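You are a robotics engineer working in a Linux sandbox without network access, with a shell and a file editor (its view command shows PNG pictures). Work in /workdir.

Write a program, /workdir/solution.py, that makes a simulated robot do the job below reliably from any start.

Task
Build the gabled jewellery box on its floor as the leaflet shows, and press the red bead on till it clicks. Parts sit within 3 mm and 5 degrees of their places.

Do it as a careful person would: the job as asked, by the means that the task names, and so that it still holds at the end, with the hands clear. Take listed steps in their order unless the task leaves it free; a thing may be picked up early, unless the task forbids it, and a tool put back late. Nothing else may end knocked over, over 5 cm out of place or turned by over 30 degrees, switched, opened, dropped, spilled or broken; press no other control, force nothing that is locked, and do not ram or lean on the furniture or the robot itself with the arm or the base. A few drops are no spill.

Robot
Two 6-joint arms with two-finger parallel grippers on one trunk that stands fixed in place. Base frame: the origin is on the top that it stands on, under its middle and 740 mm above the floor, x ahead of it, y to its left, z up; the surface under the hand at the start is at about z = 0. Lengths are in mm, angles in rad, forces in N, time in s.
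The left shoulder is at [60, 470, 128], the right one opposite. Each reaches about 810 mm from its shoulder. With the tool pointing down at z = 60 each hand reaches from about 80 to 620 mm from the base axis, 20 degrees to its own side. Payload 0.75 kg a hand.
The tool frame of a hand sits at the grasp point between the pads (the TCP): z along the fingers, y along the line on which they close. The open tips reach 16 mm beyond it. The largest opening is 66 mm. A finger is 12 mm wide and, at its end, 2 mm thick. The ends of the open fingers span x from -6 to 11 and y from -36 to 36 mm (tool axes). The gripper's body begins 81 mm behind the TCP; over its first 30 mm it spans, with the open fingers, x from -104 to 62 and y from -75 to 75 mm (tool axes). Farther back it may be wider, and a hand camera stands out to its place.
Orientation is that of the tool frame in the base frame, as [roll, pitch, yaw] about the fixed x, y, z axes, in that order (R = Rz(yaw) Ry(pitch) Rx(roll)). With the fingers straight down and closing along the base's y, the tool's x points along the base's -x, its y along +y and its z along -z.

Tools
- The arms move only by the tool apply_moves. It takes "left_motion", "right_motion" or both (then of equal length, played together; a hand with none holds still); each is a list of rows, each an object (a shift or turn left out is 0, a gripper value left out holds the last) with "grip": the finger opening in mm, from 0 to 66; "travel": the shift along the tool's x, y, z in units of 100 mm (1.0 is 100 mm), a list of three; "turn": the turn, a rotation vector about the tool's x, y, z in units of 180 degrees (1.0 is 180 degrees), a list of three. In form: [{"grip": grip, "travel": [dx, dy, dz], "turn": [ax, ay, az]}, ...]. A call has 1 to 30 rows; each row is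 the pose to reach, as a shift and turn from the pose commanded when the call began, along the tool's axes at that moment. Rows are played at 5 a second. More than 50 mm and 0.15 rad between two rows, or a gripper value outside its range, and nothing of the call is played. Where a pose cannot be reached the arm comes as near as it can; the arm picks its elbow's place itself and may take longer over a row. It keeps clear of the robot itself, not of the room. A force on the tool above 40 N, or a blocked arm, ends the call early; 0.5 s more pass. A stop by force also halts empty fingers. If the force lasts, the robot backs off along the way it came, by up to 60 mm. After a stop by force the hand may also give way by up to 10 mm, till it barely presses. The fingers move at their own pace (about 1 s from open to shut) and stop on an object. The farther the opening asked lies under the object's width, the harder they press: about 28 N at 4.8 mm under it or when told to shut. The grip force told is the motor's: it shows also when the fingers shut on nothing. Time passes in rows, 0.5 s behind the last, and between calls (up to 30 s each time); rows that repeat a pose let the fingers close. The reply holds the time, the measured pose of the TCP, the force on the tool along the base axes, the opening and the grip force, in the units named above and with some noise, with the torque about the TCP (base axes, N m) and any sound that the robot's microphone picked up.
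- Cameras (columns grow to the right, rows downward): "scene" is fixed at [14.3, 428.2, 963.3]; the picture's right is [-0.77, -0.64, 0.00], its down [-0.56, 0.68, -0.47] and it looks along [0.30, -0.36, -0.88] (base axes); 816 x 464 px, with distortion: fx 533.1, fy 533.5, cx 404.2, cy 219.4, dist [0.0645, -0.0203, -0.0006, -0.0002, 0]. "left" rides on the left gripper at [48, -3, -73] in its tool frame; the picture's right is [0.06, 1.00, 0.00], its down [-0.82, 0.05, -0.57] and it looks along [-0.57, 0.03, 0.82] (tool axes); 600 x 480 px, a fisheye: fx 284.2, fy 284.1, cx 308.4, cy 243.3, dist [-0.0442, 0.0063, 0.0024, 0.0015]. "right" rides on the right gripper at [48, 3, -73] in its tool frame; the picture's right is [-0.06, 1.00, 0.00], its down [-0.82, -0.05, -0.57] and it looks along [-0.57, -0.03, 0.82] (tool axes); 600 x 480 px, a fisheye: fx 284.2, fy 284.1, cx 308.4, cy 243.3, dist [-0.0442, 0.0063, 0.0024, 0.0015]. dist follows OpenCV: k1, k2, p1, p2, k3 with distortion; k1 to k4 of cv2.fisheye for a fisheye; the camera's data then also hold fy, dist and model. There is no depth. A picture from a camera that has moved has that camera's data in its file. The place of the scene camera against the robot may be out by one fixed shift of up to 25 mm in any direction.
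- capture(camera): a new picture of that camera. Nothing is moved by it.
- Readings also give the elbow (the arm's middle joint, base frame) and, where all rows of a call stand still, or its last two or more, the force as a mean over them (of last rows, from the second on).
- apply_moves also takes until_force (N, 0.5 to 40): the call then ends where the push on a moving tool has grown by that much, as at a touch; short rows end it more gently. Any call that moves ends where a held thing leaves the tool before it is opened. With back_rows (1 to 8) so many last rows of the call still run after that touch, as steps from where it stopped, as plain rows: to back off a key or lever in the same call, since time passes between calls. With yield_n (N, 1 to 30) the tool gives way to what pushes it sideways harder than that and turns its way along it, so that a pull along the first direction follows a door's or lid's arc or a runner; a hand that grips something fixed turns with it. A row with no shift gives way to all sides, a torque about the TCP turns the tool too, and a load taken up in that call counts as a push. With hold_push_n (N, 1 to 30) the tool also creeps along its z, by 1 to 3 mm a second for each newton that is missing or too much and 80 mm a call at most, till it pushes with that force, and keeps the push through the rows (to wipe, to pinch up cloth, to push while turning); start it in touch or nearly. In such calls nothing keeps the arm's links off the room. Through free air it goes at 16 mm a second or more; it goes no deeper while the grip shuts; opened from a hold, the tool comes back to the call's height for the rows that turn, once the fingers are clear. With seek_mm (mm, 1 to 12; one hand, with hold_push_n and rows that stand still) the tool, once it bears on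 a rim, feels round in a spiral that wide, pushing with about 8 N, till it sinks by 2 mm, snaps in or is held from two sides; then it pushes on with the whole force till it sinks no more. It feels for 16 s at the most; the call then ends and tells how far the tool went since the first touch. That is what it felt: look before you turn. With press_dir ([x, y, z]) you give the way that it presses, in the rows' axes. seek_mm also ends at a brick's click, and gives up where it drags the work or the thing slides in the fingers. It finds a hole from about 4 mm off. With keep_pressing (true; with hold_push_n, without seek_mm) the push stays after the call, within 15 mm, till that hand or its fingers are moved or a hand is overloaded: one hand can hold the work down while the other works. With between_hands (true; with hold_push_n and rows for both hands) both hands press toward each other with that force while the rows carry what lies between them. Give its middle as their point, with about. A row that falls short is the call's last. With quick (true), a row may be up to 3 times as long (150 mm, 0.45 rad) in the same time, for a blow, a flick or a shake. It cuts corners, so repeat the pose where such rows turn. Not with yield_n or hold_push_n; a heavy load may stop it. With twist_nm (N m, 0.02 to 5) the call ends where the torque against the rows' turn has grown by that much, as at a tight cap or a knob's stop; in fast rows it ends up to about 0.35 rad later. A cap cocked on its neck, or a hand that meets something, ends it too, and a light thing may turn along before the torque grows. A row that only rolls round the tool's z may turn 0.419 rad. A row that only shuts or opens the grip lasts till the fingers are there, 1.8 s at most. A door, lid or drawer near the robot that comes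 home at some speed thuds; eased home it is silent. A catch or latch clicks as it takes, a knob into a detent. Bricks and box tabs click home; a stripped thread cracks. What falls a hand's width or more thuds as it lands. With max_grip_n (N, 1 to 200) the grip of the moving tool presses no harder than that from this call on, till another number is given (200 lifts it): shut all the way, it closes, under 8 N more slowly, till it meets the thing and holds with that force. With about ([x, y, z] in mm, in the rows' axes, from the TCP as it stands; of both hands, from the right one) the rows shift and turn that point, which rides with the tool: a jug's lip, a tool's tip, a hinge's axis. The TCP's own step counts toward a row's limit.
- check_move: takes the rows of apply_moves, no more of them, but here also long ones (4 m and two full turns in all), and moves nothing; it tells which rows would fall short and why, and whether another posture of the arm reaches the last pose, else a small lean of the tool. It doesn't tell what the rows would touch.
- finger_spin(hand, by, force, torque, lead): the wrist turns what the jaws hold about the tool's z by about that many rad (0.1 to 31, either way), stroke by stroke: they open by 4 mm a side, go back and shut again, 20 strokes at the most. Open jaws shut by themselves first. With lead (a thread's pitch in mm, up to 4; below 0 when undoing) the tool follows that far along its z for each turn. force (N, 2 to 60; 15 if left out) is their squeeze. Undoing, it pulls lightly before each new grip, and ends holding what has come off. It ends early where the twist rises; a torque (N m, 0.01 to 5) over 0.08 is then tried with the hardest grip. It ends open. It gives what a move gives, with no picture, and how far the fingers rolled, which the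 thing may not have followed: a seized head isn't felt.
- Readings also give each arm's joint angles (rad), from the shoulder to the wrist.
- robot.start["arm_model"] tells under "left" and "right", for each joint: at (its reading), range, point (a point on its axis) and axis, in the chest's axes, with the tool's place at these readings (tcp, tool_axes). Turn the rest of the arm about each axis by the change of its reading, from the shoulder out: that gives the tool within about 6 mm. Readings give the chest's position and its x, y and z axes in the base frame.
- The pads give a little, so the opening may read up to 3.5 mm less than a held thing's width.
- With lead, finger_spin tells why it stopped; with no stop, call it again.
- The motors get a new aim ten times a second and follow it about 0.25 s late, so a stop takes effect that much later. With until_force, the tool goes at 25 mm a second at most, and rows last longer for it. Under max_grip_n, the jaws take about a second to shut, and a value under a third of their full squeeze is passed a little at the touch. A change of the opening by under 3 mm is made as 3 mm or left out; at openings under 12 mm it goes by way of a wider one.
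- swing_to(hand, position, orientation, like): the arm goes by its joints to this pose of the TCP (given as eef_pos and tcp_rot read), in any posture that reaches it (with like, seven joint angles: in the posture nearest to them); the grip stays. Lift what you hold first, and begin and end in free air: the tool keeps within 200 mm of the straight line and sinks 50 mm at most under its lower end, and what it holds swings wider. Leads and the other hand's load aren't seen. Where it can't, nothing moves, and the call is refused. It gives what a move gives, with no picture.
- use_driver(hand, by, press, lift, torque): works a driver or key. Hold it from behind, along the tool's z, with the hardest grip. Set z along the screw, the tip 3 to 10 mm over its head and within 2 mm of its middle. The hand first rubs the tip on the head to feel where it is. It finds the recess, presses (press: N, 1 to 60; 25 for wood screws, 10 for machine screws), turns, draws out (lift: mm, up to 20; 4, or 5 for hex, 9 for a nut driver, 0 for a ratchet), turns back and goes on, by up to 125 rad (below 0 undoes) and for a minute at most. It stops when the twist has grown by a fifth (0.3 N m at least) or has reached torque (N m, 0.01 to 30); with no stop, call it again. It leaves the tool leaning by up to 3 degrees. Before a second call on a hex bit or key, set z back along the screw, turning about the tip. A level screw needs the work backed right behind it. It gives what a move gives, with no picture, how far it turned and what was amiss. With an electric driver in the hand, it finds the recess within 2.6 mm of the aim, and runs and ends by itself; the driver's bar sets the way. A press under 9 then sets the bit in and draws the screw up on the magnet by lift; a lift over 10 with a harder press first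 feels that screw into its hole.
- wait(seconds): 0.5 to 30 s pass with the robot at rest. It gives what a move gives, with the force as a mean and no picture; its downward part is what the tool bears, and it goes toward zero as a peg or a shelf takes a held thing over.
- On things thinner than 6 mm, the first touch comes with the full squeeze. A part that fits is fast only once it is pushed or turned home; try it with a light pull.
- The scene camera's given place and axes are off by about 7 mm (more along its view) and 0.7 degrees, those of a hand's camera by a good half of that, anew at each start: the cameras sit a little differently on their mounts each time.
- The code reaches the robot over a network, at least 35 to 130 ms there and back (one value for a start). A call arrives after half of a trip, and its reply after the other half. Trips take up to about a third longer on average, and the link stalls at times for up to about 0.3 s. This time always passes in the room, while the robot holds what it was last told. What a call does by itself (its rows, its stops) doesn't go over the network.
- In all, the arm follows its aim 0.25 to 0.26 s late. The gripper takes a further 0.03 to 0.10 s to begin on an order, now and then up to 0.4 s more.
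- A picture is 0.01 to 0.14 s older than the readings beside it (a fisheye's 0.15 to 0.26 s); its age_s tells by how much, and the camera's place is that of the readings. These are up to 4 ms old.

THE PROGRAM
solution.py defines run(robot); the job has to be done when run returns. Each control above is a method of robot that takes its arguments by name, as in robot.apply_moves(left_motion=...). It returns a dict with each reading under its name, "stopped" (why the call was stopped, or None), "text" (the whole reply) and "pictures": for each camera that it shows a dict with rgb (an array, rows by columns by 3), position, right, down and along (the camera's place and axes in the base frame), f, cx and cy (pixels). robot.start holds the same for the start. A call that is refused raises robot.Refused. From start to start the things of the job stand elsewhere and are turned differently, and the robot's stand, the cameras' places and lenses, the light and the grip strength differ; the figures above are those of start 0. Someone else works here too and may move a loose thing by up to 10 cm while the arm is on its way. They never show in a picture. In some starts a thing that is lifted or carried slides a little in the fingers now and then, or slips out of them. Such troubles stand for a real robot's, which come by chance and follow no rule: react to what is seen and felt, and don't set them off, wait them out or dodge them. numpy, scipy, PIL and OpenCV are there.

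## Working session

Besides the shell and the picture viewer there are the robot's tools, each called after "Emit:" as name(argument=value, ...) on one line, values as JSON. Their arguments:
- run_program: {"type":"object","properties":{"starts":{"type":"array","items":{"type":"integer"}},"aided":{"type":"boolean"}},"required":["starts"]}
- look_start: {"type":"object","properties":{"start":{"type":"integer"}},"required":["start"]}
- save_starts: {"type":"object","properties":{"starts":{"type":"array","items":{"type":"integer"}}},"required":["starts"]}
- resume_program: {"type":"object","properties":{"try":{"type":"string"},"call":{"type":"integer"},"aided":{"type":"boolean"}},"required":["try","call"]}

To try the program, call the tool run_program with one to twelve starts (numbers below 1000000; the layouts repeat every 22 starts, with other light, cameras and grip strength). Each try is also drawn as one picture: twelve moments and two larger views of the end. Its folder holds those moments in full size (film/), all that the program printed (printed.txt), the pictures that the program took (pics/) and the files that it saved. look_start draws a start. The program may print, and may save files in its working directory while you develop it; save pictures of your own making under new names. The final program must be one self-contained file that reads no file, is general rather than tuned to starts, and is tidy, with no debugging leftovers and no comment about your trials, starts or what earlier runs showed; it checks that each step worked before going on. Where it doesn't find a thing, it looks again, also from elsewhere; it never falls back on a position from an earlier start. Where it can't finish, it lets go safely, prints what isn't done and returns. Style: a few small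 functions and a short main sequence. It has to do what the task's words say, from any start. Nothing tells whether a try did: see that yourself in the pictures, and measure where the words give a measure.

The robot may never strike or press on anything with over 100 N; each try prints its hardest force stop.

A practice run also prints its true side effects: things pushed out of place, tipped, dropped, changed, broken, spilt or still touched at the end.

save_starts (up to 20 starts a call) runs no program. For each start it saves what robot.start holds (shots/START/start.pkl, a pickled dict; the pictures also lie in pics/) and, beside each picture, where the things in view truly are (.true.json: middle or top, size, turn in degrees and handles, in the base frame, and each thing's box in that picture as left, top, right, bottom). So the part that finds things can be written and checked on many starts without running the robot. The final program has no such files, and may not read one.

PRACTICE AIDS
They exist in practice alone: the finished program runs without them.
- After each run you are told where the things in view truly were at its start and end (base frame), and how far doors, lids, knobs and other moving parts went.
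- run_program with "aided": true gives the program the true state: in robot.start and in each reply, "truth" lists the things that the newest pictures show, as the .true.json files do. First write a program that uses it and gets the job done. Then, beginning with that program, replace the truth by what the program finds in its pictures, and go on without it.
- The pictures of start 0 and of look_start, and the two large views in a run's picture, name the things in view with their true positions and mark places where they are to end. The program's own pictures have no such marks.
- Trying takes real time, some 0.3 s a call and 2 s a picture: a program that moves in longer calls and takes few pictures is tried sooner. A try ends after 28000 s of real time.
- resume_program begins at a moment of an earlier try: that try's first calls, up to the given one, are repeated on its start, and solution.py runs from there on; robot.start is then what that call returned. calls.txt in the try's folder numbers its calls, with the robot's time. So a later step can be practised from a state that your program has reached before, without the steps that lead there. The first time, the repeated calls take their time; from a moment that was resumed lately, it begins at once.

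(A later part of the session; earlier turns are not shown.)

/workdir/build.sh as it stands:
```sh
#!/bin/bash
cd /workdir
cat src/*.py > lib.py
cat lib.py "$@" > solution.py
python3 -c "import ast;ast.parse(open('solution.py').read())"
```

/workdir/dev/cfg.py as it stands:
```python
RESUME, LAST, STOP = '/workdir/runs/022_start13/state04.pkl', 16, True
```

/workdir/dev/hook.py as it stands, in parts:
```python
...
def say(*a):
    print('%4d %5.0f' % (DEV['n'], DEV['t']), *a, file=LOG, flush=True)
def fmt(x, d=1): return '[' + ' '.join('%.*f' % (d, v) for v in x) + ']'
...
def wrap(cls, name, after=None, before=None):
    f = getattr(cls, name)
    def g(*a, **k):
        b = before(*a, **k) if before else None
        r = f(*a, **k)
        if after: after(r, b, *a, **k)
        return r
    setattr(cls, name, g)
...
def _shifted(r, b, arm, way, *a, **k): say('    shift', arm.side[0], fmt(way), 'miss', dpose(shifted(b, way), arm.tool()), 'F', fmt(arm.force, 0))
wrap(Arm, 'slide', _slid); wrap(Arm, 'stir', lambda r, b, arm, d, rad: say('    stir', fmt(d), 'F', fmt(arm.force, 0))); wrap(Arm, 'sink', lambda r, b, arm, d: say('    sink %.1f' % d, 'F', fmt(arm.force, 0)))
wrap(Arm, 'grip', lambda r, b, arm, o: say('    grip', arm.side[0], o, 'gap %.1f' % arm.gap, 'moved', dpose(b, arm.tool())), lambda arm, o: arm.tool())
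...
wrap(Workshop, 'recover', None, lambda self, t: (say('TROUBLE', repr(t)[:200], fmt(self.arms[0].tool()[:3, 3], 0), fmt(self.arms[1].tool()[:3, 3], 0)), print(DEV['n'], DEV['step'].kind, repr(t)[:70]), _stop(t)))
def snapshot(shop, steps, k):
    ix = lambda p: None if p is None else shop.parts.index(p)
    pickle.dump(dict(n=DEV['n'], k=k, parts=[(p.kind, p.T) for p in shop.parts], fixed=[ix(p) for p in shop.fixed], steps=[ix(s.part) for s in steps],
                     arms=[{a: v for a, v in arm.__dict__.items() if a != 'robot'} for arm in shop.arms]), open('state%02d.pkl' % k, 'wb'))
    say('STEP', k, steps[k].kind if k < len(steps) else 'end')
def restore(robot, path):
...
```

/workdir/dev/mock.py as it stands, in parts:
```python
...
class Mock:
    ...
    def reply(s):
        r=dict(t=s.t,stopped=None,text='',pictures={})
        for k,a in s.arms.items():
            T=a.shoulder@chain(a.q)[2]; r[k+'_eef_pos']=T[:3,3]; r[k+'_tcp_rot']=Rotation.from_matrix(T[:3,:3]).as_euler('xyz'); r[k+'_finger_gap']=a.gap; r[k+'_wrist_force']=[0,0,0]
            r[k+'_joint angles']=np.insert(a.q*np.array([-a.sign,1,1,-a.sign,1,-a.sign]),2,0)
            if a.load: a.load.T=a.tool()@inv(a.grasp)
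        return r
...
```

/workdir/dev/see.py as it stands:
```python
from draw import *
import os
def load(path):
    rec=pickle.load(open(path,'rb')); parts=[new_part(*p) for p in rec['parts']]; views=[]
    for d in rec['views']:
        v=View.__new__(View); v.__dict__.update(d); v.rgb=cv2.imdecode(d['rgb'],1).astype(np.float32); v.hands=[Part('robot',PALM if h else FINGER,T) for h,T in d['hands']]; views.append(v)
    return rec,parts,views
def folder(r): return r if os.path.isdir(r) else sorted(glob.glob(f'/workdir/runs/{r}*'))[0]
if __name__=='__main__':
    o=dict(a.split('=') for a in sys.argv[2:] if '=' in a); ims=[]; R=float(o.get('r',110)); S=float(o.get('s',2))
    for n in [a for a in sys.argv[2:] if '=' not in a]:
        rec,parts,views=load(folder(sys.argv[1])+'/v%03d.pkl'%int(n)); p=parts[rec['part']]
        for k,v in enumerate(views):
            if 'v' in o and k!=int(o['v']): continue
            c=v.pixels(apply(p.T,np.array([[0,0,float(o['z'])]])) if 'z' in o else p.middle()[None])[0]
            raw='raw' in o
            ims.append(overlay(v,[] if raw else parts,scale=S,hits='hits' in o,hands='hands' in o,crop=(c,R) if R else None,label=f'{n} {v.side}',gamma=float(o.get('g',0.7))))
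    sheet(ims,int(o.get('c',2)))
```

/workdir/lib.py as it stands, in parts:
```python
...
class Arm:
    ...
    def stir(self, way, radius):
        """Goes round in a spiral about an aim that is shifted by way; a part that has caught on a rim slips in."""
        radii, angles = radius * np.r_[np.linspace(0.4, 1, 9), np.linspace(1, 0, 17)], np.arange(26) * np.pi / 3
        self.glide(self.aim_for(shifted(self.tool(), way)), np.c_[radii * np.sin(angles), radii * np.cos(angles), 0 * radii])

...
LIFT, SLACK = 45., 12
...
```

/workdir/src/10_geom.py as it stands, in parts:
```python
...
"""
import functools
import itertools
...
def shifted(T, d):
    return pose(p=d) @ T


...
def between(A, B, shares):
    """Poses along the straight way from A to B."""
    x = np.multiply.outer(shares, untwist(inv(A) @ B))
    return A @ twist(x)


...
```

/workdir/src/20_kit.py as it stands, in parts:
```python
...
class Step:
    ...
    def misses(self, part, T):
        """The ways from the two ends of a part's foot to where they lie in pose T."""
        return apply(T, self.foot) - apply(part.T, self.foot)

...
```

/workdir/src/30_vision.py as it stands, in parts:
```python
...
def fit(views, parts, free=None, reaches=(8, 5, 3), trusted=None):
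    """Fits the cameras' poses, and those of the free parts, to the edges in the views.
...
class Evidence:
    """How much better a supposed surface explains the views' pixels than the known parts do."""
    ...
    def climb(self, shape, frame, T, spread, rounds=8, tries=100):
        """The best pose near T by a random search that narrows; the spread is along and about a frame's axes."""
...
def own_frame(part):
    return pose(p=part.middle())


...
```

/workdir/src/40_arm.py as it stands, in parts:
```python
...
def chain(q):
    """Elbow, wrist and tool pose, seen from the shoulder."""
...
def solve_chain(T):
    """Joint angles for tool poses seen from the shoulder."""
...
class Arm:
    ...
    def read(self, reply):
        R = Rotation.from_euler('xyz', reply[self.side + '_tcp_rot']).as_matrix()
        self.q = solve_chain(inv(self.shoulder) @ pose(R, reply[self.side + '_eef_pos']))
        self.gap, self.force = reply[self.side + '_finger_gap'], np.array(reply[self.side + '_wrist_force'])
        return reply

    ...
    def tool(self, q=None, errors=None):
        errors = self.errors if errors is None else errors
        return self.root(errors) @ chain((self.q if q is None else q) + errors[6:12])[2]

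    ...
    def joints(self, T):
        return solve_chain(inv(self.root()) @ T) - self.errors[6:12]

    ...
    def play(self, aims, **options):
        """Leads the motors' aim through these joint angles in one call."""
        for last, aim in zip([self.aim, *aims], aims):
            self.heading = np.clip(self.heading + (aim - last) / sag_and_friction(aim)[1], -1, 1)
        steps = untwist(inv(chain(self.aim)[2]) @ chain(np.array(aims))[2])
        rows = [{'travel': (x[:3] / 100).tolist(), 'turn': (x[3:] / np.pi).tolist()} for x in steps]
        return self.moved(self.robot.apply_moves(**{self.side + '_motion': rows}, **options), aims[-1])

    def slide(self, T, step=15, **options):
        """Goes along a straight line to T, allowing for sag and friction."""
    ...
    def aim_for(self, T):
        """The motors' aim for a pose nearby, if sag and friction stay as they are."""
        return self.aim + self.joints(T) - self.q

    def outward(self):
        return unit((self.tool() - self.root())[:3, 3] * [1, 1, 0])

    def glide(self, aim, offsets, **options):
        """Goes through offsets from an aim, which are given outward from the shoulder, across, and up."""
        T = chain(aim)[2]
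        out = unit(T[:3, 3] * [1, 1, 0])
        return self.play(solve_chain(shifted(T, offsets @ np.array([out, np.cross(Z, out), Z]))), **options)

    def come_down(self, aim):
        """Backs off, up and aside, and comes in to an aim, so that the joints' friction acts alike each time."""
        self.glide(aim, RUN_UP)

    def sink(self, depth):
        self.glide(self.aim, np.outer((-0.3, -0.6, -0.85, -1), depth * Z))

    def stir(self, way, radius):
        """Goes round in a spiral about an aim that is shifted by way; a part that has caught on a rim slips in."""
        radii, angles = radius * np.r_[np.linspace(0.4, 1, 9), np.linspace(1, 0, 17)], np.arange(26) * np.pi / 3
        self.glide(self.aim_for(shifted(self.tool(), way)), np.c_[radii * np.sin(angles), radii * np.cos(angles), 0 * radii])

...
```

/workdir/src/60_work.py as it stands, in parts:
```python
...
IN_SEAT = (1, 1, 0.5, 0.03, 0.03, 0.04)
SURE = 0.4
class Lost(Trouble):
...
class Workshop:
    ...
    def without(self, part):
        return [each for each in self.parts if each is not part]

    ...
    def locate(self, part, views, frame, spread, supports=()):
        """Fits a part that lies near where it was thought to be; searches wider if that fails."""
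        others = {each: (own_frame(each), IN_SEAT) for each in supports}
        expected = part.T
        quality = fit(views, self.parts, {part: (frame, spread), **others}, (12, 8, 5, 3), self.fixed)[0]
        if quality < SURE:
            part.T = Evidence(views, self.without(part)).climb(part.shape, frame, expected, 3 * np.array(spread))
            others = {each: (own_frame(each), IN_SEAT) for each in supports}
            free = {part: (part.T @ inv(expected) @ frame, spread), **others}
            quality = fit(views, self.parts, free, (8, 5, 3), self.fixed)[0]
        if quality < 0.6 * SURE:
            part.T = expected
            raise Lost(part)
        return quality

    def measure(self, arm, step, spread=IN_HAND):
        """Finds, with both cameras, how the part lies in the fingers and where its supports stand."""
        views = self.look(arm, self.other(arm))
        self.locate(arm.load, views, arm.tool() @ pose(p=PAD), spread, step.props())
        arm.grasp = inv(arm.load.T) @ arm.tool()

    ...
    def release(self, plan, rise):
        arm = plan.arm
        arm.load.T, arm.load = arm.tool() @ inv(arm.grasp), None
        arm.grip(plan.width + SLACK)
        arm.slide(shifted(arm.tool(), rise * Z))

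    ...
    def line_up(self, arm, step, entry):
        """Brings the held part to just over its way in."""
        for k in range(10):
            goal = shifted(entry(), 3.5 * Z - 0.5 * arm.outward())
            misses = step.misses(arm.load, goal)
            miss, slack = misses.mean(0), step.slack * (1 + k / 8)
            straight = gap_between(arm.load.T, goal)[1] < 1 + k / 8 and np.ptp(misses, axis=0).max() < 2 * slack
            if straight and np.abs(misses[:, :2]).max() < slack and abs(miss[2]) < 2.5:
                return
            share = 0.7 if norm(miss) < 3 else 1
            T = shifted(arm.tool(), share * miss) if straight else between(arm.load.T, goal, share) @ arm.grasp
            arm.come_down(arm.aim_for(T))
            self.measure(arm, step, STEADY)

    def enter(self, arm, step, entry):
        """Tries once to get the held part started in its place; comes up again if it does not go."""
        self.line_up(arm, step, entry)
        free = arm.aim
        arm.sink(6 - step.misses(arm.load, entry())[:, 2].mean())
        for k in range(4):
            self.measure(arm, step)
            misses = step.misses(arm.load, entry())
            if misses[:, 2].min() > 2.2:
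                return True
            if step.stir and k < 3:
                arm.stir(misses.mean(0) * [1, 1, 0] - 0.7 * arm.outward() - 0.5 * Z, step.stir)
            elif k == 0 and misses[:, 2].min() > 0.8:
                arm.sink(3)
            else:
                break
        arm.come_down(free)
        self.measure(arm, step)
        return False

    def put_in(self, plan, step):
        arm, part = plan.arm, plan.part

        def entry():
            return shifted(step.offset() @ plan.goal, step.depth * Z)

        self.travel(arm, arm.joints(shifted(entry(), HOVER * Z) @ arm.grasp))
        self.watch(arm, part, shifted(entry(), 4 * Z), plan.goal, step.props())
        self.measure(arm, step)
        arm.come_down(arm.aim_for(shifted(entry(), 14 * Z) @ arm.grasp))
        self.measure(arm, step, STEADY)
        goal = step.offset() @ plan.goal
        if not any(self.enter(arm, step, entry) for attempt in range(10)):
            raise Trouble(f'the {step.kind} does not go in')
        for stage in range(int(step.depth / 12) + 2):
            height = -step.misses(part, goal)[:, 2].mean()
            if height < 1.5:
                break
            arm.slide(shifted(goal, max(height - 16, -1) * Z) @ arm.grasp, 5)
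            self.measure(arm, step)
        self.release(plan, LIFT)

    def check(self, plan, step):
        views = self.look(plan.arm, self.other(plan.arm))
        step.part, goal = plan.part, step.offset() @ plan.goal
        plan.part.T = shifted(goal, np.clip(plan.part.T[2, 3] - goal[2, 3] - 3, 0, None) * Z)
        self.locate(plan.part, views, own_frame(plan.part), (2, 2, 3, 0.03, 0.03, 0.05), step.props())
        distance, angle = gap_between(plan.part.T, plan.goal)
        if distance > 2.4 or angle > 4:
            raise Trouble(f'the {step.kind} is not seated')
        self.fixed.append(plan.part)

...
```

View /workdir/my/a.png

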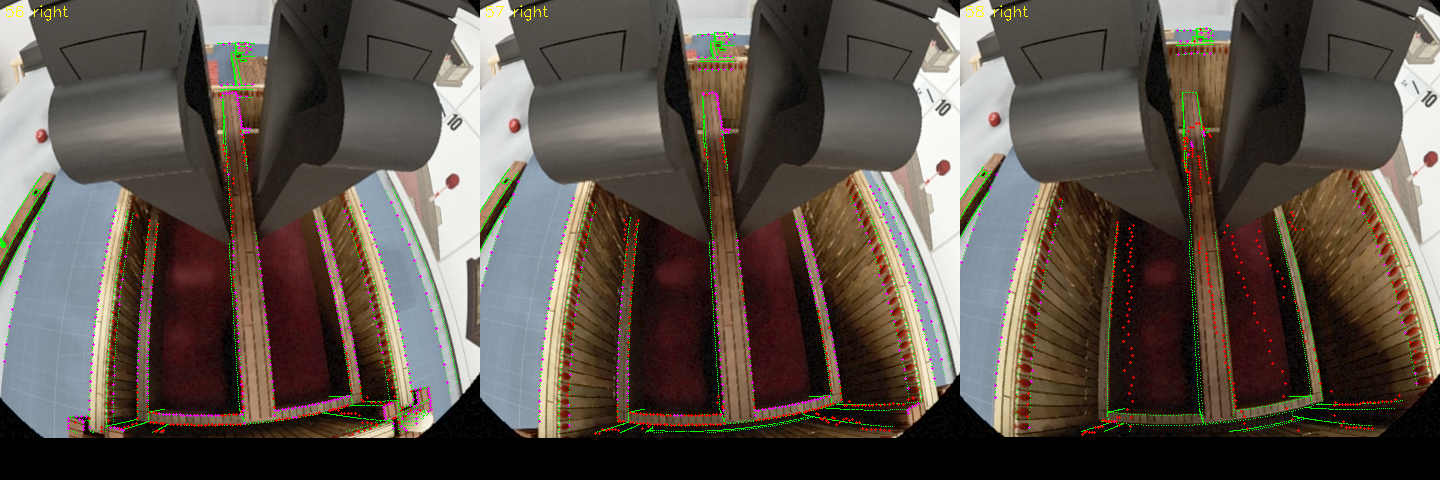

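```bash
cd /workdir && python3 - <<'E'
s=open('src/40_arm.py').read()
s=s.replace("""    def outward(self):""","""    def aim_along(self, way):
        \"\"\"The motors' aim that shifts the tool, and does not turn it.\"\"\"
        shift = chain(self.joints(shifted(self.tool(), way)))[2] - chain(self.q)[2]
        return solve_chain(shifted(chain(self.aim)[2], shift[..., :3, 3]))

    def outward(self):""")
s=s.replace("""    def sink(self, depth):
        self.glide(self.aim, np.outer((-0.3, -0.6, -0.85, -1), depth * Z))
""","""    def sink(self, way):
        self.play(self.aim_along(np.outer((0.3, 0.6, 0.85, 1), way)))
""").replace("self.glide(self.aim_for(shifted(self.tool(), way)), np.c_","self.glide(self.aim_along(way), np.c_")
open('src/40_arm.py','w').write(s)
s=open('src/60_work.py').read()
s=s.replace("""            T = shifted(arm.tool(), share * miss) if straight else between(arm.load.T, goal, share) @ arm.grasp
            arm.come_down(arm.aim_for(T))
""","""            arm.come_down(arm.aim_along(share * miss) if straight else arm.aim_for(between(arm.load.T, goal, share) @ arm.grasp))
""")
s=s.replace("arm.sink(6 - step.misses(arm.load, entry())[:, 2].mean())","arm.sink((step.misses(arm.load, entry())[:, 2].mean() - 5) * Z)").replace("arm.sink(3)","arm.sink(-3 * Z)")
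s=s.replace("""            height = -step.misses(part, goal)[:, 2].mean()
            if height < 1.5:
                break
            arm.slide(shifted(goal, max(height - 16, -1) * Z) @ arm.grasp, 5)
            self.measure(arm, step)
""","""            miss = step.misses(part, goal).mean(0)
            if miss[2] > -1.5:
                break
            arm.sink([*0.7 * miss[:2], max(miss[2] - 1.5, -16)])
            with contextlib.suppress(Lost):
                self.measure(arm, step)
""")
a=s.index("        others = {each: (own_frame(each), IN_SEAT) for each in supports}\n        expected"); b=s.index("    def measure")
s=s[:a]+'''        expected = {each: each.T for each in [part, *supports]}
        for wide in (False, True):
            if wide:
                part.T = Evidence(views, self.without(part)).climb(part.shape, frame, part.T, 3 * np.array(spread))
            free = {part: (part.T @ inv(expected[part]) @ frame, spread)}
            free.update({each: (own_frame(each), IN_SEAT) for each in supports})
            quality = fit(views, self.parts, free, (12, 8, 5, 3)[wide:], self.fixed)[0]
            if quality > (0.6 * SURE if wide else SURE):
                return quality
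            for each, T in expected.items():
                each.T = T
        raise Lost(part)

'''+s[b:]
open('src/60_work.py','w').write(s)
s=open('src/10_geom.py').read()
s=s.replace("import functools","import contextlib\nimport functools")
open('src/10_geom.py','w').write(s)
s=open('dev/hook.py').read()
s=s.replace("say('    sink %.1f' % d,","say('    sink', fmt(d),")
open('dev/hook.py','w').write(s)
E
printf "RESUME, LAST, STOP = '/workdir/runs/023_start13/state08.pkl', 16, True\n" > dev/cfg.py; ./build.sh dev/cfg.py dev/hook.py && python3 -c "import lib"
```

```text
(no output)
```

Emit:
resume_program(try="023_start13", call=547)

```text
start 13: the program ran to its end; ended at 656 s after 65 calls; force stops 0; side effects: none; picture: runs/024_start13/film.png
truly, at the start (base frame, mm): grooved post middle [434.0, 312.0, 60.0], turned -90.0 degrees; grooved post middle [376.0, 312.0, 60.0], turned -90.0 degrees; grooved post middle [318.0, 312.0, 60.0], turned -90.0 degrees; grooved post middle [260.0, 312.0, 60.0], turned -90.0 degrees; long wall middle [264.0, -275.0, 50.0], turned -90.0 degrees; short wall middle [264.0, -422.0, 50.0], turned -90.0 degrees; long wall middle [206.0, -275.0, 50.0], turned -90.0 degrees; short wall middle [206.0, -422.0, 50.0], turned -90.0 degrees; ring insert middle [416.0, -275.0, 38.0], turned -90.0 degrees; eaves frame middle [412.0, 170.0, 24.0], turned -90.0 degrees; pointed gable middle [334.0, -422.0, 45.0], turned -90.0 degrees; pointed gable middle [409.0, -422.0, 45.0], turned -90.0 degrees; roof panel middle [303.0, 170.0, 25.0], turned -90.0 degrees; roof panel middle [215.0, 170.0, 25.0], turned -90.0 degrees; ridge beam middle [140.0, -35.0, 11.0], turned 76.0 degrees; ridge bead middle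 [112.0, 123.0, 8.0], turned -144.0 degrees
truly, at the end (base frame, mm): grooved post middle [243.0, 7.0, 29.0], turned 111.0 degrees; grooved post middle [380.0, 11.0, 64.0], turned 0.0 degrees; grooved post middle [241.0, -157.0, 26.0], turned -3.0 degrees; grooved post middle [380.0, -150.0, 64.0], turned -91.0 degrees; long wall middle [381.0, -71.0, 66.0], turned -90.0 degrees; short wall middle [327.0, -46.0, 31.0], turned -137.0 degrees; long wall middle [234.0, -73.0, 22.0], turned -97.0 degrees; short wall middle [339.0, -150.0, 66.0], turned 0.0 degrees; ring insert middle [339.0, -69.0, 59.0], turned -90.0 degrees; eaves frame middle [412.0, 170.0, 24.0], turned -90.0 degrees; pointed gable middle [334.0, -422.0, 45.0], turned -90.0 degrees; pointed gable middle [409.0, -422.0, 45.0], turned -90.0 degrees; roof panel middle [303.0, 170.0, 25.0], turned -90.0 degrees; roof panel middle [215.0, 170.0, 25.0], turned -90.0 degrees; ridge beam middle [140.0, -35.0, 11.0], turned 76.0 degrees; ridge bead middle [112.0, 123.0, 8.0], turned -144.0 degrees
612 insert Trouble('the insert is not seated')
FAILED 612 RuntimeError(Trouble('the insert is not seated'))
```

```bash
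cd /workdir && SKIP=xxx W=130 dev/lg 024; cd dev; python3 see.py 024 8 9 10 11 12 13 v=1 r=150 s=1.5 c=3 raw=1
```

```text
547 STEP 8 insert
547 TAKE insert right [77 -205 13] az83 t5 -> [0 0 28] az90 t5 cost 0.08 cpu 1
549 grip r 19 gap 17.4 moved [0.2 -0.4 0.6][0.2 -0.1 -0.3]
553 v001 q0.95 d0.9/0.5  0.93/0.5
554 slide r miss [-0.1 -0.7 0.3][-0.2 -0.1 -0.3] F [1 1 3] gap 17.4
555 slide r miss [0.7 0.0 -0.1][-0.1 -0.0 -0.1] F [0 1 3] gap 17.4
556 grip r 0 gap 6.2 moved [-0.7 0.2 -1.1][0.1 0.1 -0.0]
557 slide r miss [0.4 -0.7 0.2][-0.3 0.0 0.0] F [1 0 -4] gap 6.2
560 watch [-192 153 186] az-40 t65
563 v002 q0.80 d1.4/0.3 [-1.2 1.1 29.4][-0.1 -0.2 -0.0] 0.76/0.4 0.44/0.4
567 v003 q0.75 d0.1/0.1 [-0.0 3.1 19.3][0.3 -0.4 -0.6] 0.74/0.6 0.39/0.3
571 v004 q0.77 d0.6/0.4 [0.4 -0.4 2.3][-0.2 -0.4 -0.3] 0.76/0.3 0.36/0.5
572 sink [-0.0 -0.0 -7.3] F [0 1 1]
575 v005 q0.78 d0.1/0.1 [1.0 -0.6 -5.0][-0.1 -0.4 -0.2] 0.74/0.2 0.37/0.5
576 sink [-0.8 0.3 -16.0] F [1 2 1]
579 v006 q0.85 d0.6/0.1 [0.2 -1.0 -21.0][-0.0 -0.5 -0.2] 0.68/0.7 0.38/0.7
580 sink [-0.4 1.0 -16.0] F [1 2 2]
583 v007 q0.73 d0.4/0.2 [0.5 -0.9 -36.6][0.2 -0.3 -0.2] 0.61/0.8 0.42/0.8
584 sink [-0.7 0.6 -16.0] F [1 2 3]
587 v008 q0.74 d0.8/0.2 [0.7 -0.7 -52.7][0.4 -0.4 0.1] 0.62/0.7 0.35/0.5
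588 sink [-0.9 0.3 -16.0] F [0 0 2]
591 v009 q0.65 d0.2/0.1 [-0.1 -1.5 -68.7][0.4 -0.4 0.1] 0.51/0.5 0.39/0.5
592 sink [-0.3 0.9 -15.8] F [1 -1 11]
595 v010 q0.57 d3.2/5.3 [-2.1 0.5 -74.3][2.7 4.1 0.5] 0.49/1.1 0.33/0.8
596 sink [0.9 -1.6 -10.2] F [-1 -4 21]
599 v011 q0.59 d0.9/1.4 [-2.0 0.3 -76.0][3.4 4.8 -0.1] 0.49/0.8 0.37/0.9
600 sink [0.5 -2.6 -8.5] F [-1 1 24]
603 v012 q0.53 d4.0/5.5 [-0.2 -0.9 -78.6][0.7 0.3 -0.2] 0.44/0.5 0.44/0.6
604 sink [-0.8 -2.5 -5.9] F [1 2 24]
607 v013 q0.61 d4.0/0.7 [-0.0 -1.0 -78.6][0.7 0.2 -0.0] 0.50/0.4 0.40/0.4
608 grip r 19 gap 19.0 moved [-3.5 -7.4 -20.4][-2.5 1.4 0.2]
609 slide r miss [-1.3 -2.3 -3.9][-0.5 0.5 0.0] F [1 1 -4] gap 19.3
612 v014 q0.56 d5.0/1.0 [-1.3 -1.9 -77.8][0.5 -0.1 -0.4] 0.46/0.9 0.28/0.9
612 TROUBLE Trouble('the insert is not seated') [-121 99 194] [-3 -4 96]
612 _stop:1429 <- <lambda>:1430 <- g:1394 <- install:1357 <- run:1455 RuntimeError(Trouble('the insert is not seated'))
```

View /workdir/my/a.png

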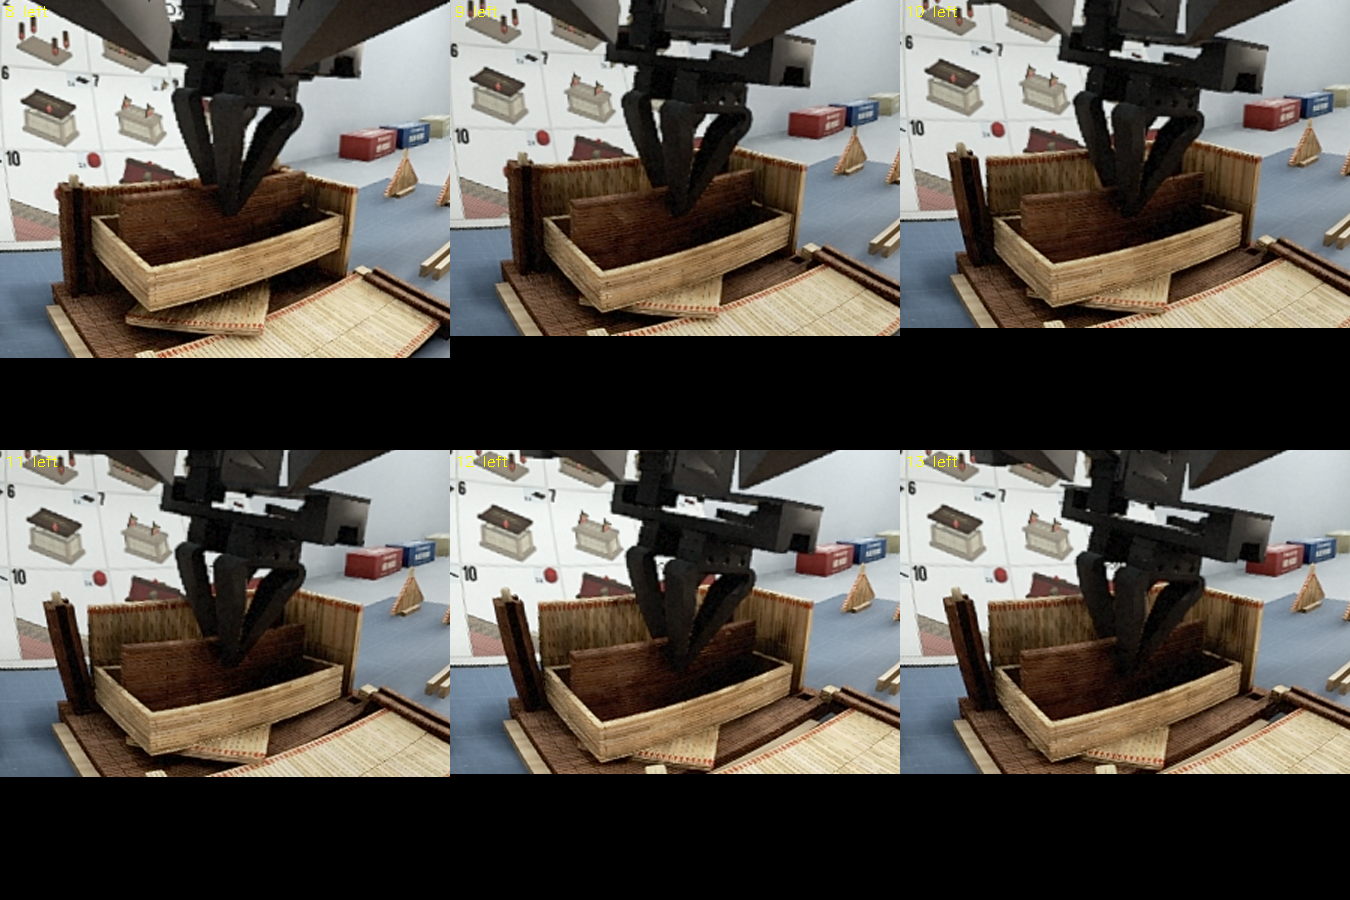

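```bash
cd /workdir && ls runs/024_start13/film runs/024_start13 | head -40 | tr '\n' ' '; head -3 runs/024_start13/calls.txt | cut -c1-200; sed -n '545,550p' runs/024_start13/calls.txt | cut -c1-100;  sed -n '545,550p' runs/023_start13/calls.txt | cut -c1-100; python3 - <<'E'
import glob,cv2,numpy as np
f=sorted(glob.glob('runs/024_start13/film/*'))
ims=[cv2.imread(x) for x in f[:3]]
cv2.imwrite('my/a.png',np.hstack([cv2.resize(i[60:400,300:680],None,fx=1.2,fy=1.2) for i in ims]))
E
```

```text
runs/024_start13: calls.txt film film.png log.txt pics printed.txt solution.py state08.pkl v001.pkl v002.pkl v003.pkl v004.pkl v005.pkl v006.pkl v007.pkl v008.pkl v009.pkl v010.pkl v011.pkl v012.pkl v013.pkl v014.pkl  runs/024_start13/film: 00_385s.png 01_407s.png 02_429s.png 03_453s.png 04_479s.png 05_505s.png 06_505s.png 07_533s.png 08_563s.png 09_595s.png 10_628s.png 11_656s.png 1 2.3 s swing_to
2 3.7 s swing_to
3 5.5 s swing_to
545 592.0 s wait
546 592.0 s capture
547 592.1 s capture
548 594.6 s swing_to
549 595.4 s apply_moves
550 596.4 s swing_to
545 592.2 s wait
546 592.3 s capture
547 592.4 s capture
548 595.7 s swing_to
549 596.5 s apply_moves
550 597.5 s swing_to
```

View /workdir/my/a.png

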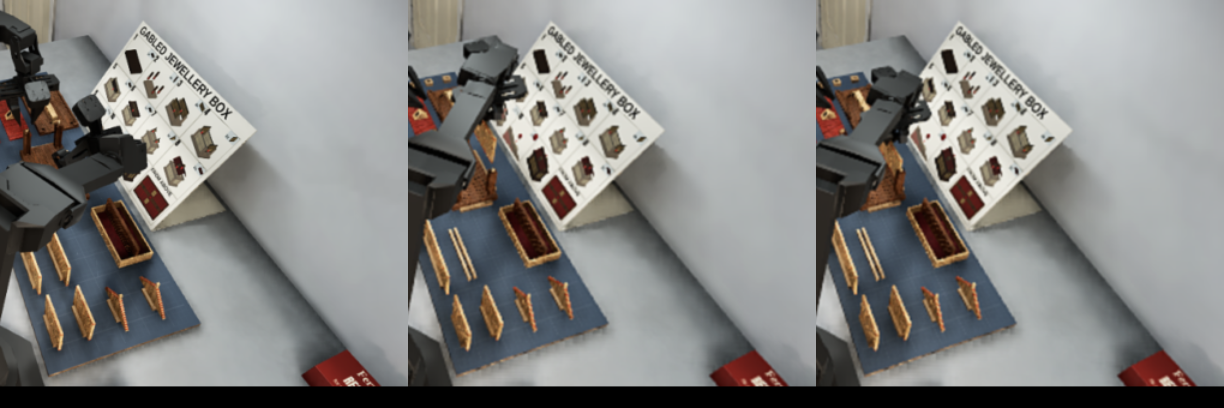

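```bash
cd /workdir && python3 - <<'E'
import glob,cv2,numpy as np
f=sorted(glob.glob('runs/024_start13/film/*'))
ims=[cv2.imread(x) for x in f[3:11]]
ims=[cv2.resize(i[80:300,230:470],None,fx=1.45,fy=1.45) for i in ims]
for i,x in zip(ims,f[3:11]): cv2.putText(i,x[-8:-4],(4,16),0,0.6,(0,255,255),2)
cv2.imwrite('my/a.png',np.vstack([np.hstack(ims[:4]),np.hstack(ims[4:])]))
E
paste <(awk '{print $1,$2}' runs/023_start13/calls.txt) <(awk '{print $2,$4}' runs/024_start13/calls.txt) | awk 'NR%25==0{printf "%s %s %s; ",$1,$2,$3}'
```

```text
25 33.7 33.7; 50 94.8 94.8; 75 120.5 120.5; 100 149.9 149.9; 125 174.3 174.3; 150 204.1 204.1; 175 225.0 225.0; 200 253.2 253.2; 225 277.2 277.2; 250 303.4 303.4; 275 328.3 328.3; 300 355.0 355.0; 325 380.0 380.0; 350 407.6 407.6; 375 427.5 427.5; 400 450.4 450.4; 425 475.5 475.5; 450 499.5 499.3; 475 524.7 524.5; 500 549.6 549.4; 525 574.5 574.2; 550 597.5 596.4; 575 624.0 622.0; 600 648.8 646.0; 
```

View /workdir/my/a.png

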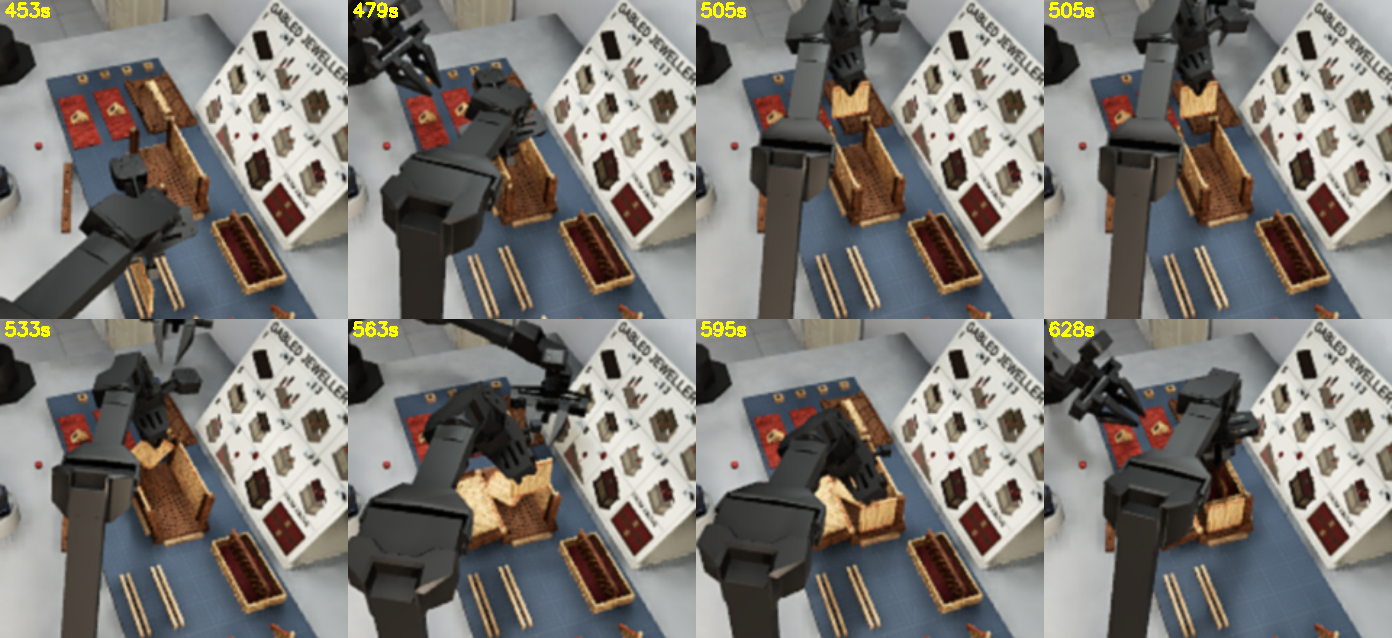

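```bash
cd /workdir
python3 - <<'E'
s=open('src/60_work.py').read()
a=s.index("        for stage in range(int(step.depth / 12) + 2):"); b=s.index("    def check")
s=s[:a]+'''        self.lower(arm, step, goal)
        self.release(plan, LIFT)

    def lower(self, arm, step, goal):
        """Lets a part that has entered down to its seat in stages, and eases it on where it sticks."""
        stuck, stride = 0, 8
        while stuck < 3:
            miss, free = step.misses(arm.load, goal).mean(0), arm.aim
            if miss[2] > -1.3:
                break
            way = np.r_[0.7 * miss[:2], max(miss[2] - 1.5, -stride)]
            arm.sink(way)
            with contextlib.suppress(Lost):
                self.measure(arm, step)
            left = step.misses(arm.load, goal).mean(0)
            stride = 16
            if left[2] - miss[2] < -0.35 * way[2] and left[2] < -1.3:
                stuck, stride = stuck + 1, 6
                if way[2] < -8:
                    arm.play([(free + arm.aim) / 2])
                arm.stir(left * [1, 1, 0], 4)
                with contextlib.suppress(Lost):
                    self.measure(arm, step)

'''+s[b:]
open('src/60_work.py','w').write(s)
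s=open('dev/hook.py').read()
s=s.replace("def snapshot(","""MOVES = []
wrap(Arm, 'moved', lambda r, b, arm, reply, aim: MOVES.append((arm.side, aim, arm.q, arm.force, reply[arm.side + '_ft_torque'], arm.heading)))
def snapshot(""").replace("    say('STEP', k,","    pickle.dump(MOVES, open('moves.pkl', 'wb')); say('STEP', k,")
open('dev/hook.py','w').write(s)
E
printf "RESUME, LAST, STOP = None, 16, True\n" > dev/cfg.py; ./build.sh dev/cfg.py dev/hook.py && python3 -c "import lib"
```

```text
(no output)
```

Emit:
run_program(starts=[13,0,4])

```text
start 13: the program ran to its end; ended at 745 s after 664 calls; force stops 0; side effects: none; picture: runs/025_start13/film.png
truly, at the start (base frame, mm): grooved post middle [434.0, 312.0, 60.0], turned -90.0 degrees; grooved post middle [376.0, 312.0, 60.0], turned -90.0 degrees; grooved post middle [318.0, 312.0, 60.0], turned -90.0 degrees; grooved post middle [260.0, 312.0, 60.0], turned -90.0 degrees; long wall middle [264.0, -275.0, 50.0], turned -90.0 degrees; short wall middle [264.0, -422.0, 50.0], turned -90.0 degrees; long wall middle [206.0, -275.0, 50.0], turned -90.0 degrees; short wall middle [206.0, -422.0, 50.0], turned -90.0 degrees; ring insert middle [416.0, -275.0, 38.0], turned -90.0 degrees; eaves frame middle [412.0, 170.0, 24.0], turned -90.0 degrees; pointed gable middle [334.0, -422.0, 45.0], turned -90.0 degrees; pointed gable middle [409.0, -422.0, 45.0], turned -90.0 degrees; roof panel middle [303.0, 170.0, 25.0], turned -90.0 degrees; roof panel middle [215.0, 170.0, 25.0], turned -90.0 degrees; ridge beam middle [140.0, -35.0, 11.0], turned 76.0 degrees; ridge bead middle [112.0, 123.0, 8.0], turned -144.0 degrees
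truly, at the end (base frame, mm): grooved post middle [298.0, 9.0, 64.0], turned 88.0 degrees; grooved post middle [380.0, 10.0, 64.0], turned -2.0 degrees; grooved post middle [299.0, -150.0, 64.0], turned -180.0 degrees; grooved post middle [381.0, -150.0, 64.0], turned -90.0 degrees; short wall middle [339.0, 10.0, 66.0], turned -179.0 degrees; short wall middle [340.0, -150.0, 66.0], turned -180.0 degrees; eaves frame middle [339.0, -71.0, 116.0], turned -90.0 degrees; pointed gable middle [339.0, -9.0, 138.0], turned 1.0 degrees; pointed gable middle [339.0, -133.0, 138.0], turned -180.0 degrees; roof panel middle [303.0, 170.0, 25.0], turned -90.0 degrees; roof panel middle [215.0, 170.0, 25.0], turned -90.0 degrees; ridge beam middle [140.0, -35.0, 11.0], turned 76.0 degrees; ridge bead middle [112.0, 123.0, 8.0], turned -144.0 degrees; jewellery box floor middle [339.0, -70.0, 20.0], turned -90.0 degrees; jewellery kit board middle [324.0, -70.0, 12.0], turned -90.0 degrees; jewellery kit leaflet middle [589.0, -70.0, 133.0], turned -90.0 degrees
663 panel Trouble('no panel within reach')
FAILED 663 RuntimeError(Trouble('no panel within reach'))

start 0: the program ran to its end; ended at 459 s after 392 calls; force stops 0; side effects: jewel long is still touched; picture: runs/025_start0/film.png
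truly, at the start (base frame, mm): grooved post middle [434.0, 312.0, 60.0], turned -90.0 degrees; grooved post middle [376.0, 312.0, 60.0], turned -90.0 degrees; grooved post middle [318.0, 312.0, 60.0], turned -90.0 degrees; grooved post middle [260.0, 312.0, 60.0], turned -90.0 degrees; long wall middle [264.0, -275.0, 50.0], turned -90.0 degrees; short wall middle [264.0, -422.0, 50.0], turned -90.0 degrees; long wall middle [206.0, -275.0, 50.0], turned -90.0 degrees; short wall middle [206.0, -422.0, 50.0], turned -90.0 degrees; ring insert middle [392.0, -269.0, 38.0], turned -17.0 degrees; eaves frame middle [412.0, 170.0, 24.0], turned -90.0 degrees; pointed gable middle [334.0, -422.0, 45.0], turned -90.0 degrees; pointed gable middle [409.0, -422.0, 45.0], turned -90.0 degrees; roof panel middle [303.0, 170.0, 25.0], turned -90.0 degrees; roof panel middle [182.0, 172.0, 25.0], turned 77.0 degrees; ridge beam middle [119.0, -194.0, 11.0], turned 105.0 degrees; ridge bead middle [204.0, 312.0, 20.0], turned -90.0 degrees
truly, at the end (base frame, mm): grooved post middle [299.0, 10.0, 64.0], turned 90.0 degrees; grooved post middle [380.0, 10.0, 64.0], turned -1.0 degrees; grooved post middle [298.0, -149.0, 64.0], turned 180.0 degrees; grooved post middle [380.0, -150.0, 64.0], turned -88.0 degrees; long wall middle [383.0, -71.0, 143.0], turned -90.0 degrees; short wall middle [264.0, -422.0, 50.0], turned -90.0 degrees; long wall middle [206.0, -275.0, 50.0], turned -90.0 degrees; short wall middle [206.0, -422.0, 50.0], turned -90.0 degrees; ring insert middle [392.0, -269.0, 38.0], turned -17.0 degrees; eaves frame middle [412.0, 170.0, 24.0], turned -90.0 degrees; pointed gable middle [334.0, -422.0, 45.0], turned -90.0 degrees; pointed gable middle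 [409.0, -422.0, 45.0], turned -90.0 degrees; roof panel middle [303.0, 170.0, 25.0], turned -90.0 degrees; roof panel middle [182.0, 172.0, 25.0], turned 77.0 degrees; ridge beam middle [119.0, -194.0, 11.0], turned 105.0 degrees; jewellery box floor middle [339.0, -70.0, 20.0], turned -90.0 degrees
391 long wall Trouble('the long wall does not go in')
FAILED 391 RuntimeError(Trouble('the long wall does not go in'))

start 4: the program ran to its end; ended at 474 s after 444 calls; force stops 0; side effects: jewel long is still touched; picture: runs/025_start4/film.png
truly, at the start (base frame, mm): grooved post middle [484.0, 312.0, 60.0], turned -90.0 degrees; grooved post middle [426.0, 312.0, 60.0], turned -90.0 degrees; grooved post middle [368.0, 312.0, 60.0], turned -90.0 degrees; grooved post middle [310.0, 312.0, 60.0], turned -90.0 degrees; long wall middle [314.0, -275.0, 50.0], turned -90.0 degrees; short wall middle [314.0, -422.0, 50.0], turned -90.0 degrees; long wall middle [256.0, -275.0, 50.0], turned -90.0 degrees; short wall middle [256.0, -422.0, 50.0], turned -90.0 degrees; ring insert middle [413.0, -262.0, 38.0], turned -177.0 degrees; eaves frame middle [462.0, 170.0, 24.0], turned -90.0 degrees; pointed gable middle [384.0, -422.0, 45.0], turned -90.0 degrees; pointed gable middle [459.0, -422.0, 45.0], turned -90.0 degrees; roof panel middle [353.0, 170.0, 25.0], turned -90.0 degrees; roof panel middle [192.0, 97.0, 20.0], turned 77.0 degrees; ridge beam middle [213.0, -130.0, 21.0], turned 173.0 degrees; ridge bead middle [310.0, 56.0, 20.0], turned -70.0 degrees
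truly, at the end (base frame, mm): grooved post middle [348.0, 9.0, 64.0], turned 90.0 degrees; grooved post middle [430.0, 10.0, 64.0], turned 1.0 degrees; grooved post middle [431.0, -151.0, 64.0], turned -89.0 degrees; grooved post middle [348.0, -151.0, 64.0], turned 180.0 degrees; long wall middle [429.0, -74.0, 144.0], turned -89.0 degrees; short wall middle [314.0, -422.0, 50.0], turned -90.0 degrees; long wall middle [256.0, -275.0, 50.0], turned -90.0 degrees; short wall middle [256.0, -422.0, 50.0], turned -90.0 degrees; ring insert middle [413.0, -262.0, 38.0], turned -177.0 degrees; eaves frame middle [462.0, 170.0, 24.0], turned -90.0 degrees; pointed gable middle [384.0, -422.0, 45.0], turned -90.0 degrees; pointed gable middle [459.0, -422.0, 45.0], turned -90.0 degrees; roof panel middle [353.0, 170.0, 25.0], turned -90.0 degrees; roof panel middle [191.0, 97.0, 20.0], turned 77.0 degrees; ridge beam middle [212.0, -130.0, 21.0], turned 173.0 degrees; ridge bead middle [310.0, 56.0, 20.0], turned -70.0 degrees
442 long wall Trouble('the long wall does not go in')
FAILED 442 RuntimeError(Trouble('the long wall does not go in'))
```

```bash
cd /workdir
W=100 dev/lg 025_start0 4 4 | head -36; echo; W=100 dev/lg 025_start4 4 4 | head -30; for s in 0 4 13; do grep -E "STEP" runs/025_start$s/log.txt | awk '{printf "%s ",$1}'; echo; done
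```

```text
216 STEP 4 long wall
216 TAKE long wall right [-75 -205 13] az90 t35 -> [41 0 28] az90 t35 cost 0.00 cpu 104
221 v034 q0.81 d2.3/0.2  0.80/0.8
231 v035 q0.88 d2.2/0.7 [-0.3 1.3 26.8][0.3 0.0 0.0] 0.75/0.3 0.70/0.5
235 v036 q0.87 d0.4/0.1 [0.8 5.3 20.1][0.1 -0.1 -0.3] 0.74/0.4 0.70/0.5
239 v037 q0.69 d0.5/0.1 [-2.7 0.1 3.5][0.0 -0.0 -0.3] 0.58/1.0 0.73/0.9
243 v038 q0.93 d0.2/0.2 [-2.0 -1.3 2.7][-0.1 0.0 -0.4] 0.75/0.8 0.71/1.2
247 v039 q0.89 d0.3/0.2 [-0.2 -0.8 3.5][-0.1 0.1 -0.3] 0.74/0.7 0.72/1.1
248 sink [-0.0 -0.0 -8.5] F [1 1 5]
251 v040 q0.88 d1.2/1.4 [0.1 0.3 -0.7][1.9 -0.1 -0.6] 0.77/0.9 0.71/0.7
255 v041 q0.82 d1.3/1.0 [-0.6 1.6 3.9][2.4 0.0 -0.4] 0.69/0.6 0.73/1.3
259 v042 q0.92 d0.1/0.2 [-0.5 0.5 4.2][0.8 0.0 0.4] 0.77/0.5 0.71/1.2
263 v043 q0.90 d0.2/0.1 [-0.2 -1.1 2.7][-0.0 -0.1 0.1] 0.76/0.5 0.72/1.1
264 sink [-0.0 -0.0 -7.7] F [1 0 7]
267 v044 q0.88 d1.4/1.0 [0.8 0.7 1.7][0.2 -0.5 0.0] 0.76/0.8 0.69/0.9
271 v045 q0.89 d0.9/0.3 [-0.1 -0.2 2.7][-0.4 -0.0 0.1] 0.75/0.4 0.71/1.3
272 sink [-0.0 -0.0 -7.7] F [1 2 7]
275 v046 q0.89 d0.6/0.3 [0.5 0.7 1.7][0.2 -0.3 -0.1] 0.77/0.7 0.68/0.9
279 v047 q0.92 d0.6/0.4 [0.1 -1.0 2.8][-0.4 -0.2 0.1] 0.76/0.6 0.70/1.3
283 v048 q0.92 d0.3/0.1 [-0.2 -0.0 3.5][-0.5 -0.2 0.1] 0.76/0.6 0.72/1.2
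284 sink [-0.0 -0.0 -8.5] F [3 3 10]
287 v049 q0.88 d0.9/0.5 [0.1 1.2 1.7][0.3 -0.3 -0.1] 0.76/0.9 0.69/0.7
291 v050 q0.91 d0.9/0.5 [-1.4 -0.7 3.7][-0.5 -0.2 0.2] 0.76/0.6 0.71/1.4
295 v051 q0.91 d0.1/0.1 [0.7 -0.5 4.2][-0.1 -0.1 0.0] 0.76/0.7 0.71/1.2
299 v052 q0.90 d0.3/0.1 [-1.0 0.3 3.6][-0.2 0.1 0.1] 0.76/0.7 0.71/1.2
300 sink [-0.0 -0.0 -8.6] F [3 4 9]
303 v053 q0.89 d0.9/0.7 [-0.0 2.0 1.7][0.2 -0.2 -0.2] 0.77/0.8 0.71/0.9
307 v054 q0.90 d1.0/0.6 [-1.2 0.1 2.7][-0.3 -0.0 -0.0] 0.76/0.6 0.68/1.3
311 v055 q0.91 d0.4/0.2 [-1.0 -0.0 4.1][-0.3 -0.0 0.1] 0.75/0.6 0.71/1.2
315 v056 q0.87 d0.2/0.1 [-0.4 -0.8 4.1][-0.2 0.0 0.1] 0.73/0.6 0.71/1.2
316 sink [-0.0 -0.0 -9.1] F [2 2 9]
319 v057 q0.88 d1.0/0.7 [1.8 1.1 1.7][0.1 -0.3 -0.2] 0.76/0.9 0.68/0.7
323 v058 q0.91 d1.3/0.7 [0.0 -1.3 3.4][-0.3 -0.3 -0.0] 0.76/0.5 0.71/1.5
327 v059 q0.88 d0.2/0.1 [-0.6 1.2 3.3][-0.4 -0.2 0.1] 0.76/0.5 0.71/1.1
331 v060 q0.85 d0.2/0.1 [-0.6 -0.3 3.5][-0.4 -0.0 0.1] 0.71/0.5 0.71/1.3
332 sink [-0.0 -0.0 -8.5] F [3 3 9]

239 STEP 4 long wall
239 TAKE long wall right [-75 -205 13] az90 t35 -> [41 0 28] az90 t35 cost 0.00 cpu 105
244 v039 q0.74 d1.0/0.2  0.81/0.6
254 v040 q0.88 d2.1/0.7 [-1.3 1.7 27.5][0.3 0.4 0.0] 0.78/0.5 0.74/0.4
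258 v041 q0.87 d0.5/0.2 [-0.2 4.2 19.1][-0.0 -0.3 -0.2] 0.75/0.3 0.75/0.8
262 v042 q0.85 d0.4/0.3 [-0.8 -0.6 3.6][-0.2 -0.4 -0.2] 0.75/0.4 0.75/0.8
266 v043 q0.85 d0.3/0.1 [-0.3 -0.4 3.6][-0.2 -0.3 -0.3] 0.75/0.3 0.76/0.7
267 sink [-0.0 -0.0 -8.6] F [2 1 5]
270 v044 q0.86 d1.1/1.4 [0.1 0.7 -0.5][1.9 -0.7 -0.5] 0.75/0.4 0.76/0.5
274 v045 q0.85 d1.9/1.5 [-0.5 1.8 3.6][2.6 -0.4 -0.3] 0.75/0.1 0.75/0.8
278 v046 q0.83 d0.2/0.1 [-0.8 0.9 4.1][1.0 -0.1 0.6] 0.76/0.3 0.74/0.9
282 v047 q0.85 d0.3/0.1 [-1.0 -0.3 3.5][0.3 -0.1 0.2] 0.77/0.4 0.74/0.9
286 v048 q0.88 d0.4/0.1 [0.0 -0.0 3.4][0.2 -0.1 0.2] 0.78/0.2 0.75/0.8
287 sink [-0.0 -0.0 -8.4] F [4 3 10]
290 v049 q0.84 d1.6/1.3 [0.1 0.5 1.7][0.1 -0.7 -0.1] 0.78/0.4 0.76/0.6
294 v050 q0.89 d1.3/0.7 [-0.4 -1.2 3.5][-0.3 -0.2 0.1] 0.77/0.3 0.75/1.0
298 v051 q0.85 d0.3/0.1 [-0.1 0.3 3.7][-0.3 -0.2 0.2] 0.76/0.1 0.73/0.8
302 v052 q0.89 d0.2/0.1 [-0.4 -0.6 4.0][-0.4 -0.2 0.1] 0.76/0.3 0.74/0.8
303 sink [-0.0 -0.0 -9.0] F [1 2 5]
306 v053 q0.84 d3.5/2.9 [0.7 -2.6 -2.7][-3.0 -0.6 0.1] 0.72/0.5 0.74/0.6
310 v054 q0.83 d0.5/0.5 [-0.7 -3.5 4.0][-3.7 -0.3 0.2] 0.72/0.2 0.73/0.5
314 v055 q0.83 d0.8/0.7 [0.2 -1.6 2.6][-0.8 0.2 1.0] 0.72/0.7 0.73/0.5
318 v056 q0.81 d0.3/0.1 [-1.2 -0.5 3.8][-0.3 0.2 0.6] 0.71/0.3 0.73/0.4
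322 v057 q0.83 d0.2/0.1 [-0.4 0.3 3.9][-0.3 0.3 0.5] 0.76/0.4 0.72/0.7
323 sink [-0.0 -0.0 -8.9] F [2 2 6]
326 v058 q0.85 d3.2/2.7 [0.1 -1.3 -1.9][-2.5 -0.2 0.5] 0.71/0.9 0.75/0.5
330 v059 q0.82 d0.7/0.5 [0.5 -3.1 4.4][-3.3 -0.1 0.5] 0.71/0.6 0.73/0.5
334 v060 q0.80 d2.5/2.4 [-0.2 -3.0 5.6][-2.1 -0.3 0.4] 0.69/0.5 0.73/0.5
338 v061 q0.80 d0.4/0.3 [-0.6 -1.2 0.2][-0.7 0.1 0.9] 0.69/0.8 0.75/0.6
342 v062 q0.79 d0.3/0.1 [-0.4 -0.2 3.2][-0.2 0.2 0.6] 0.69/0.6 0.73/0.5
46 82 122 178 216 
46 103 144 201 239 
46 107 158 215 256 313 373 433 489 542 579 622 663 
```

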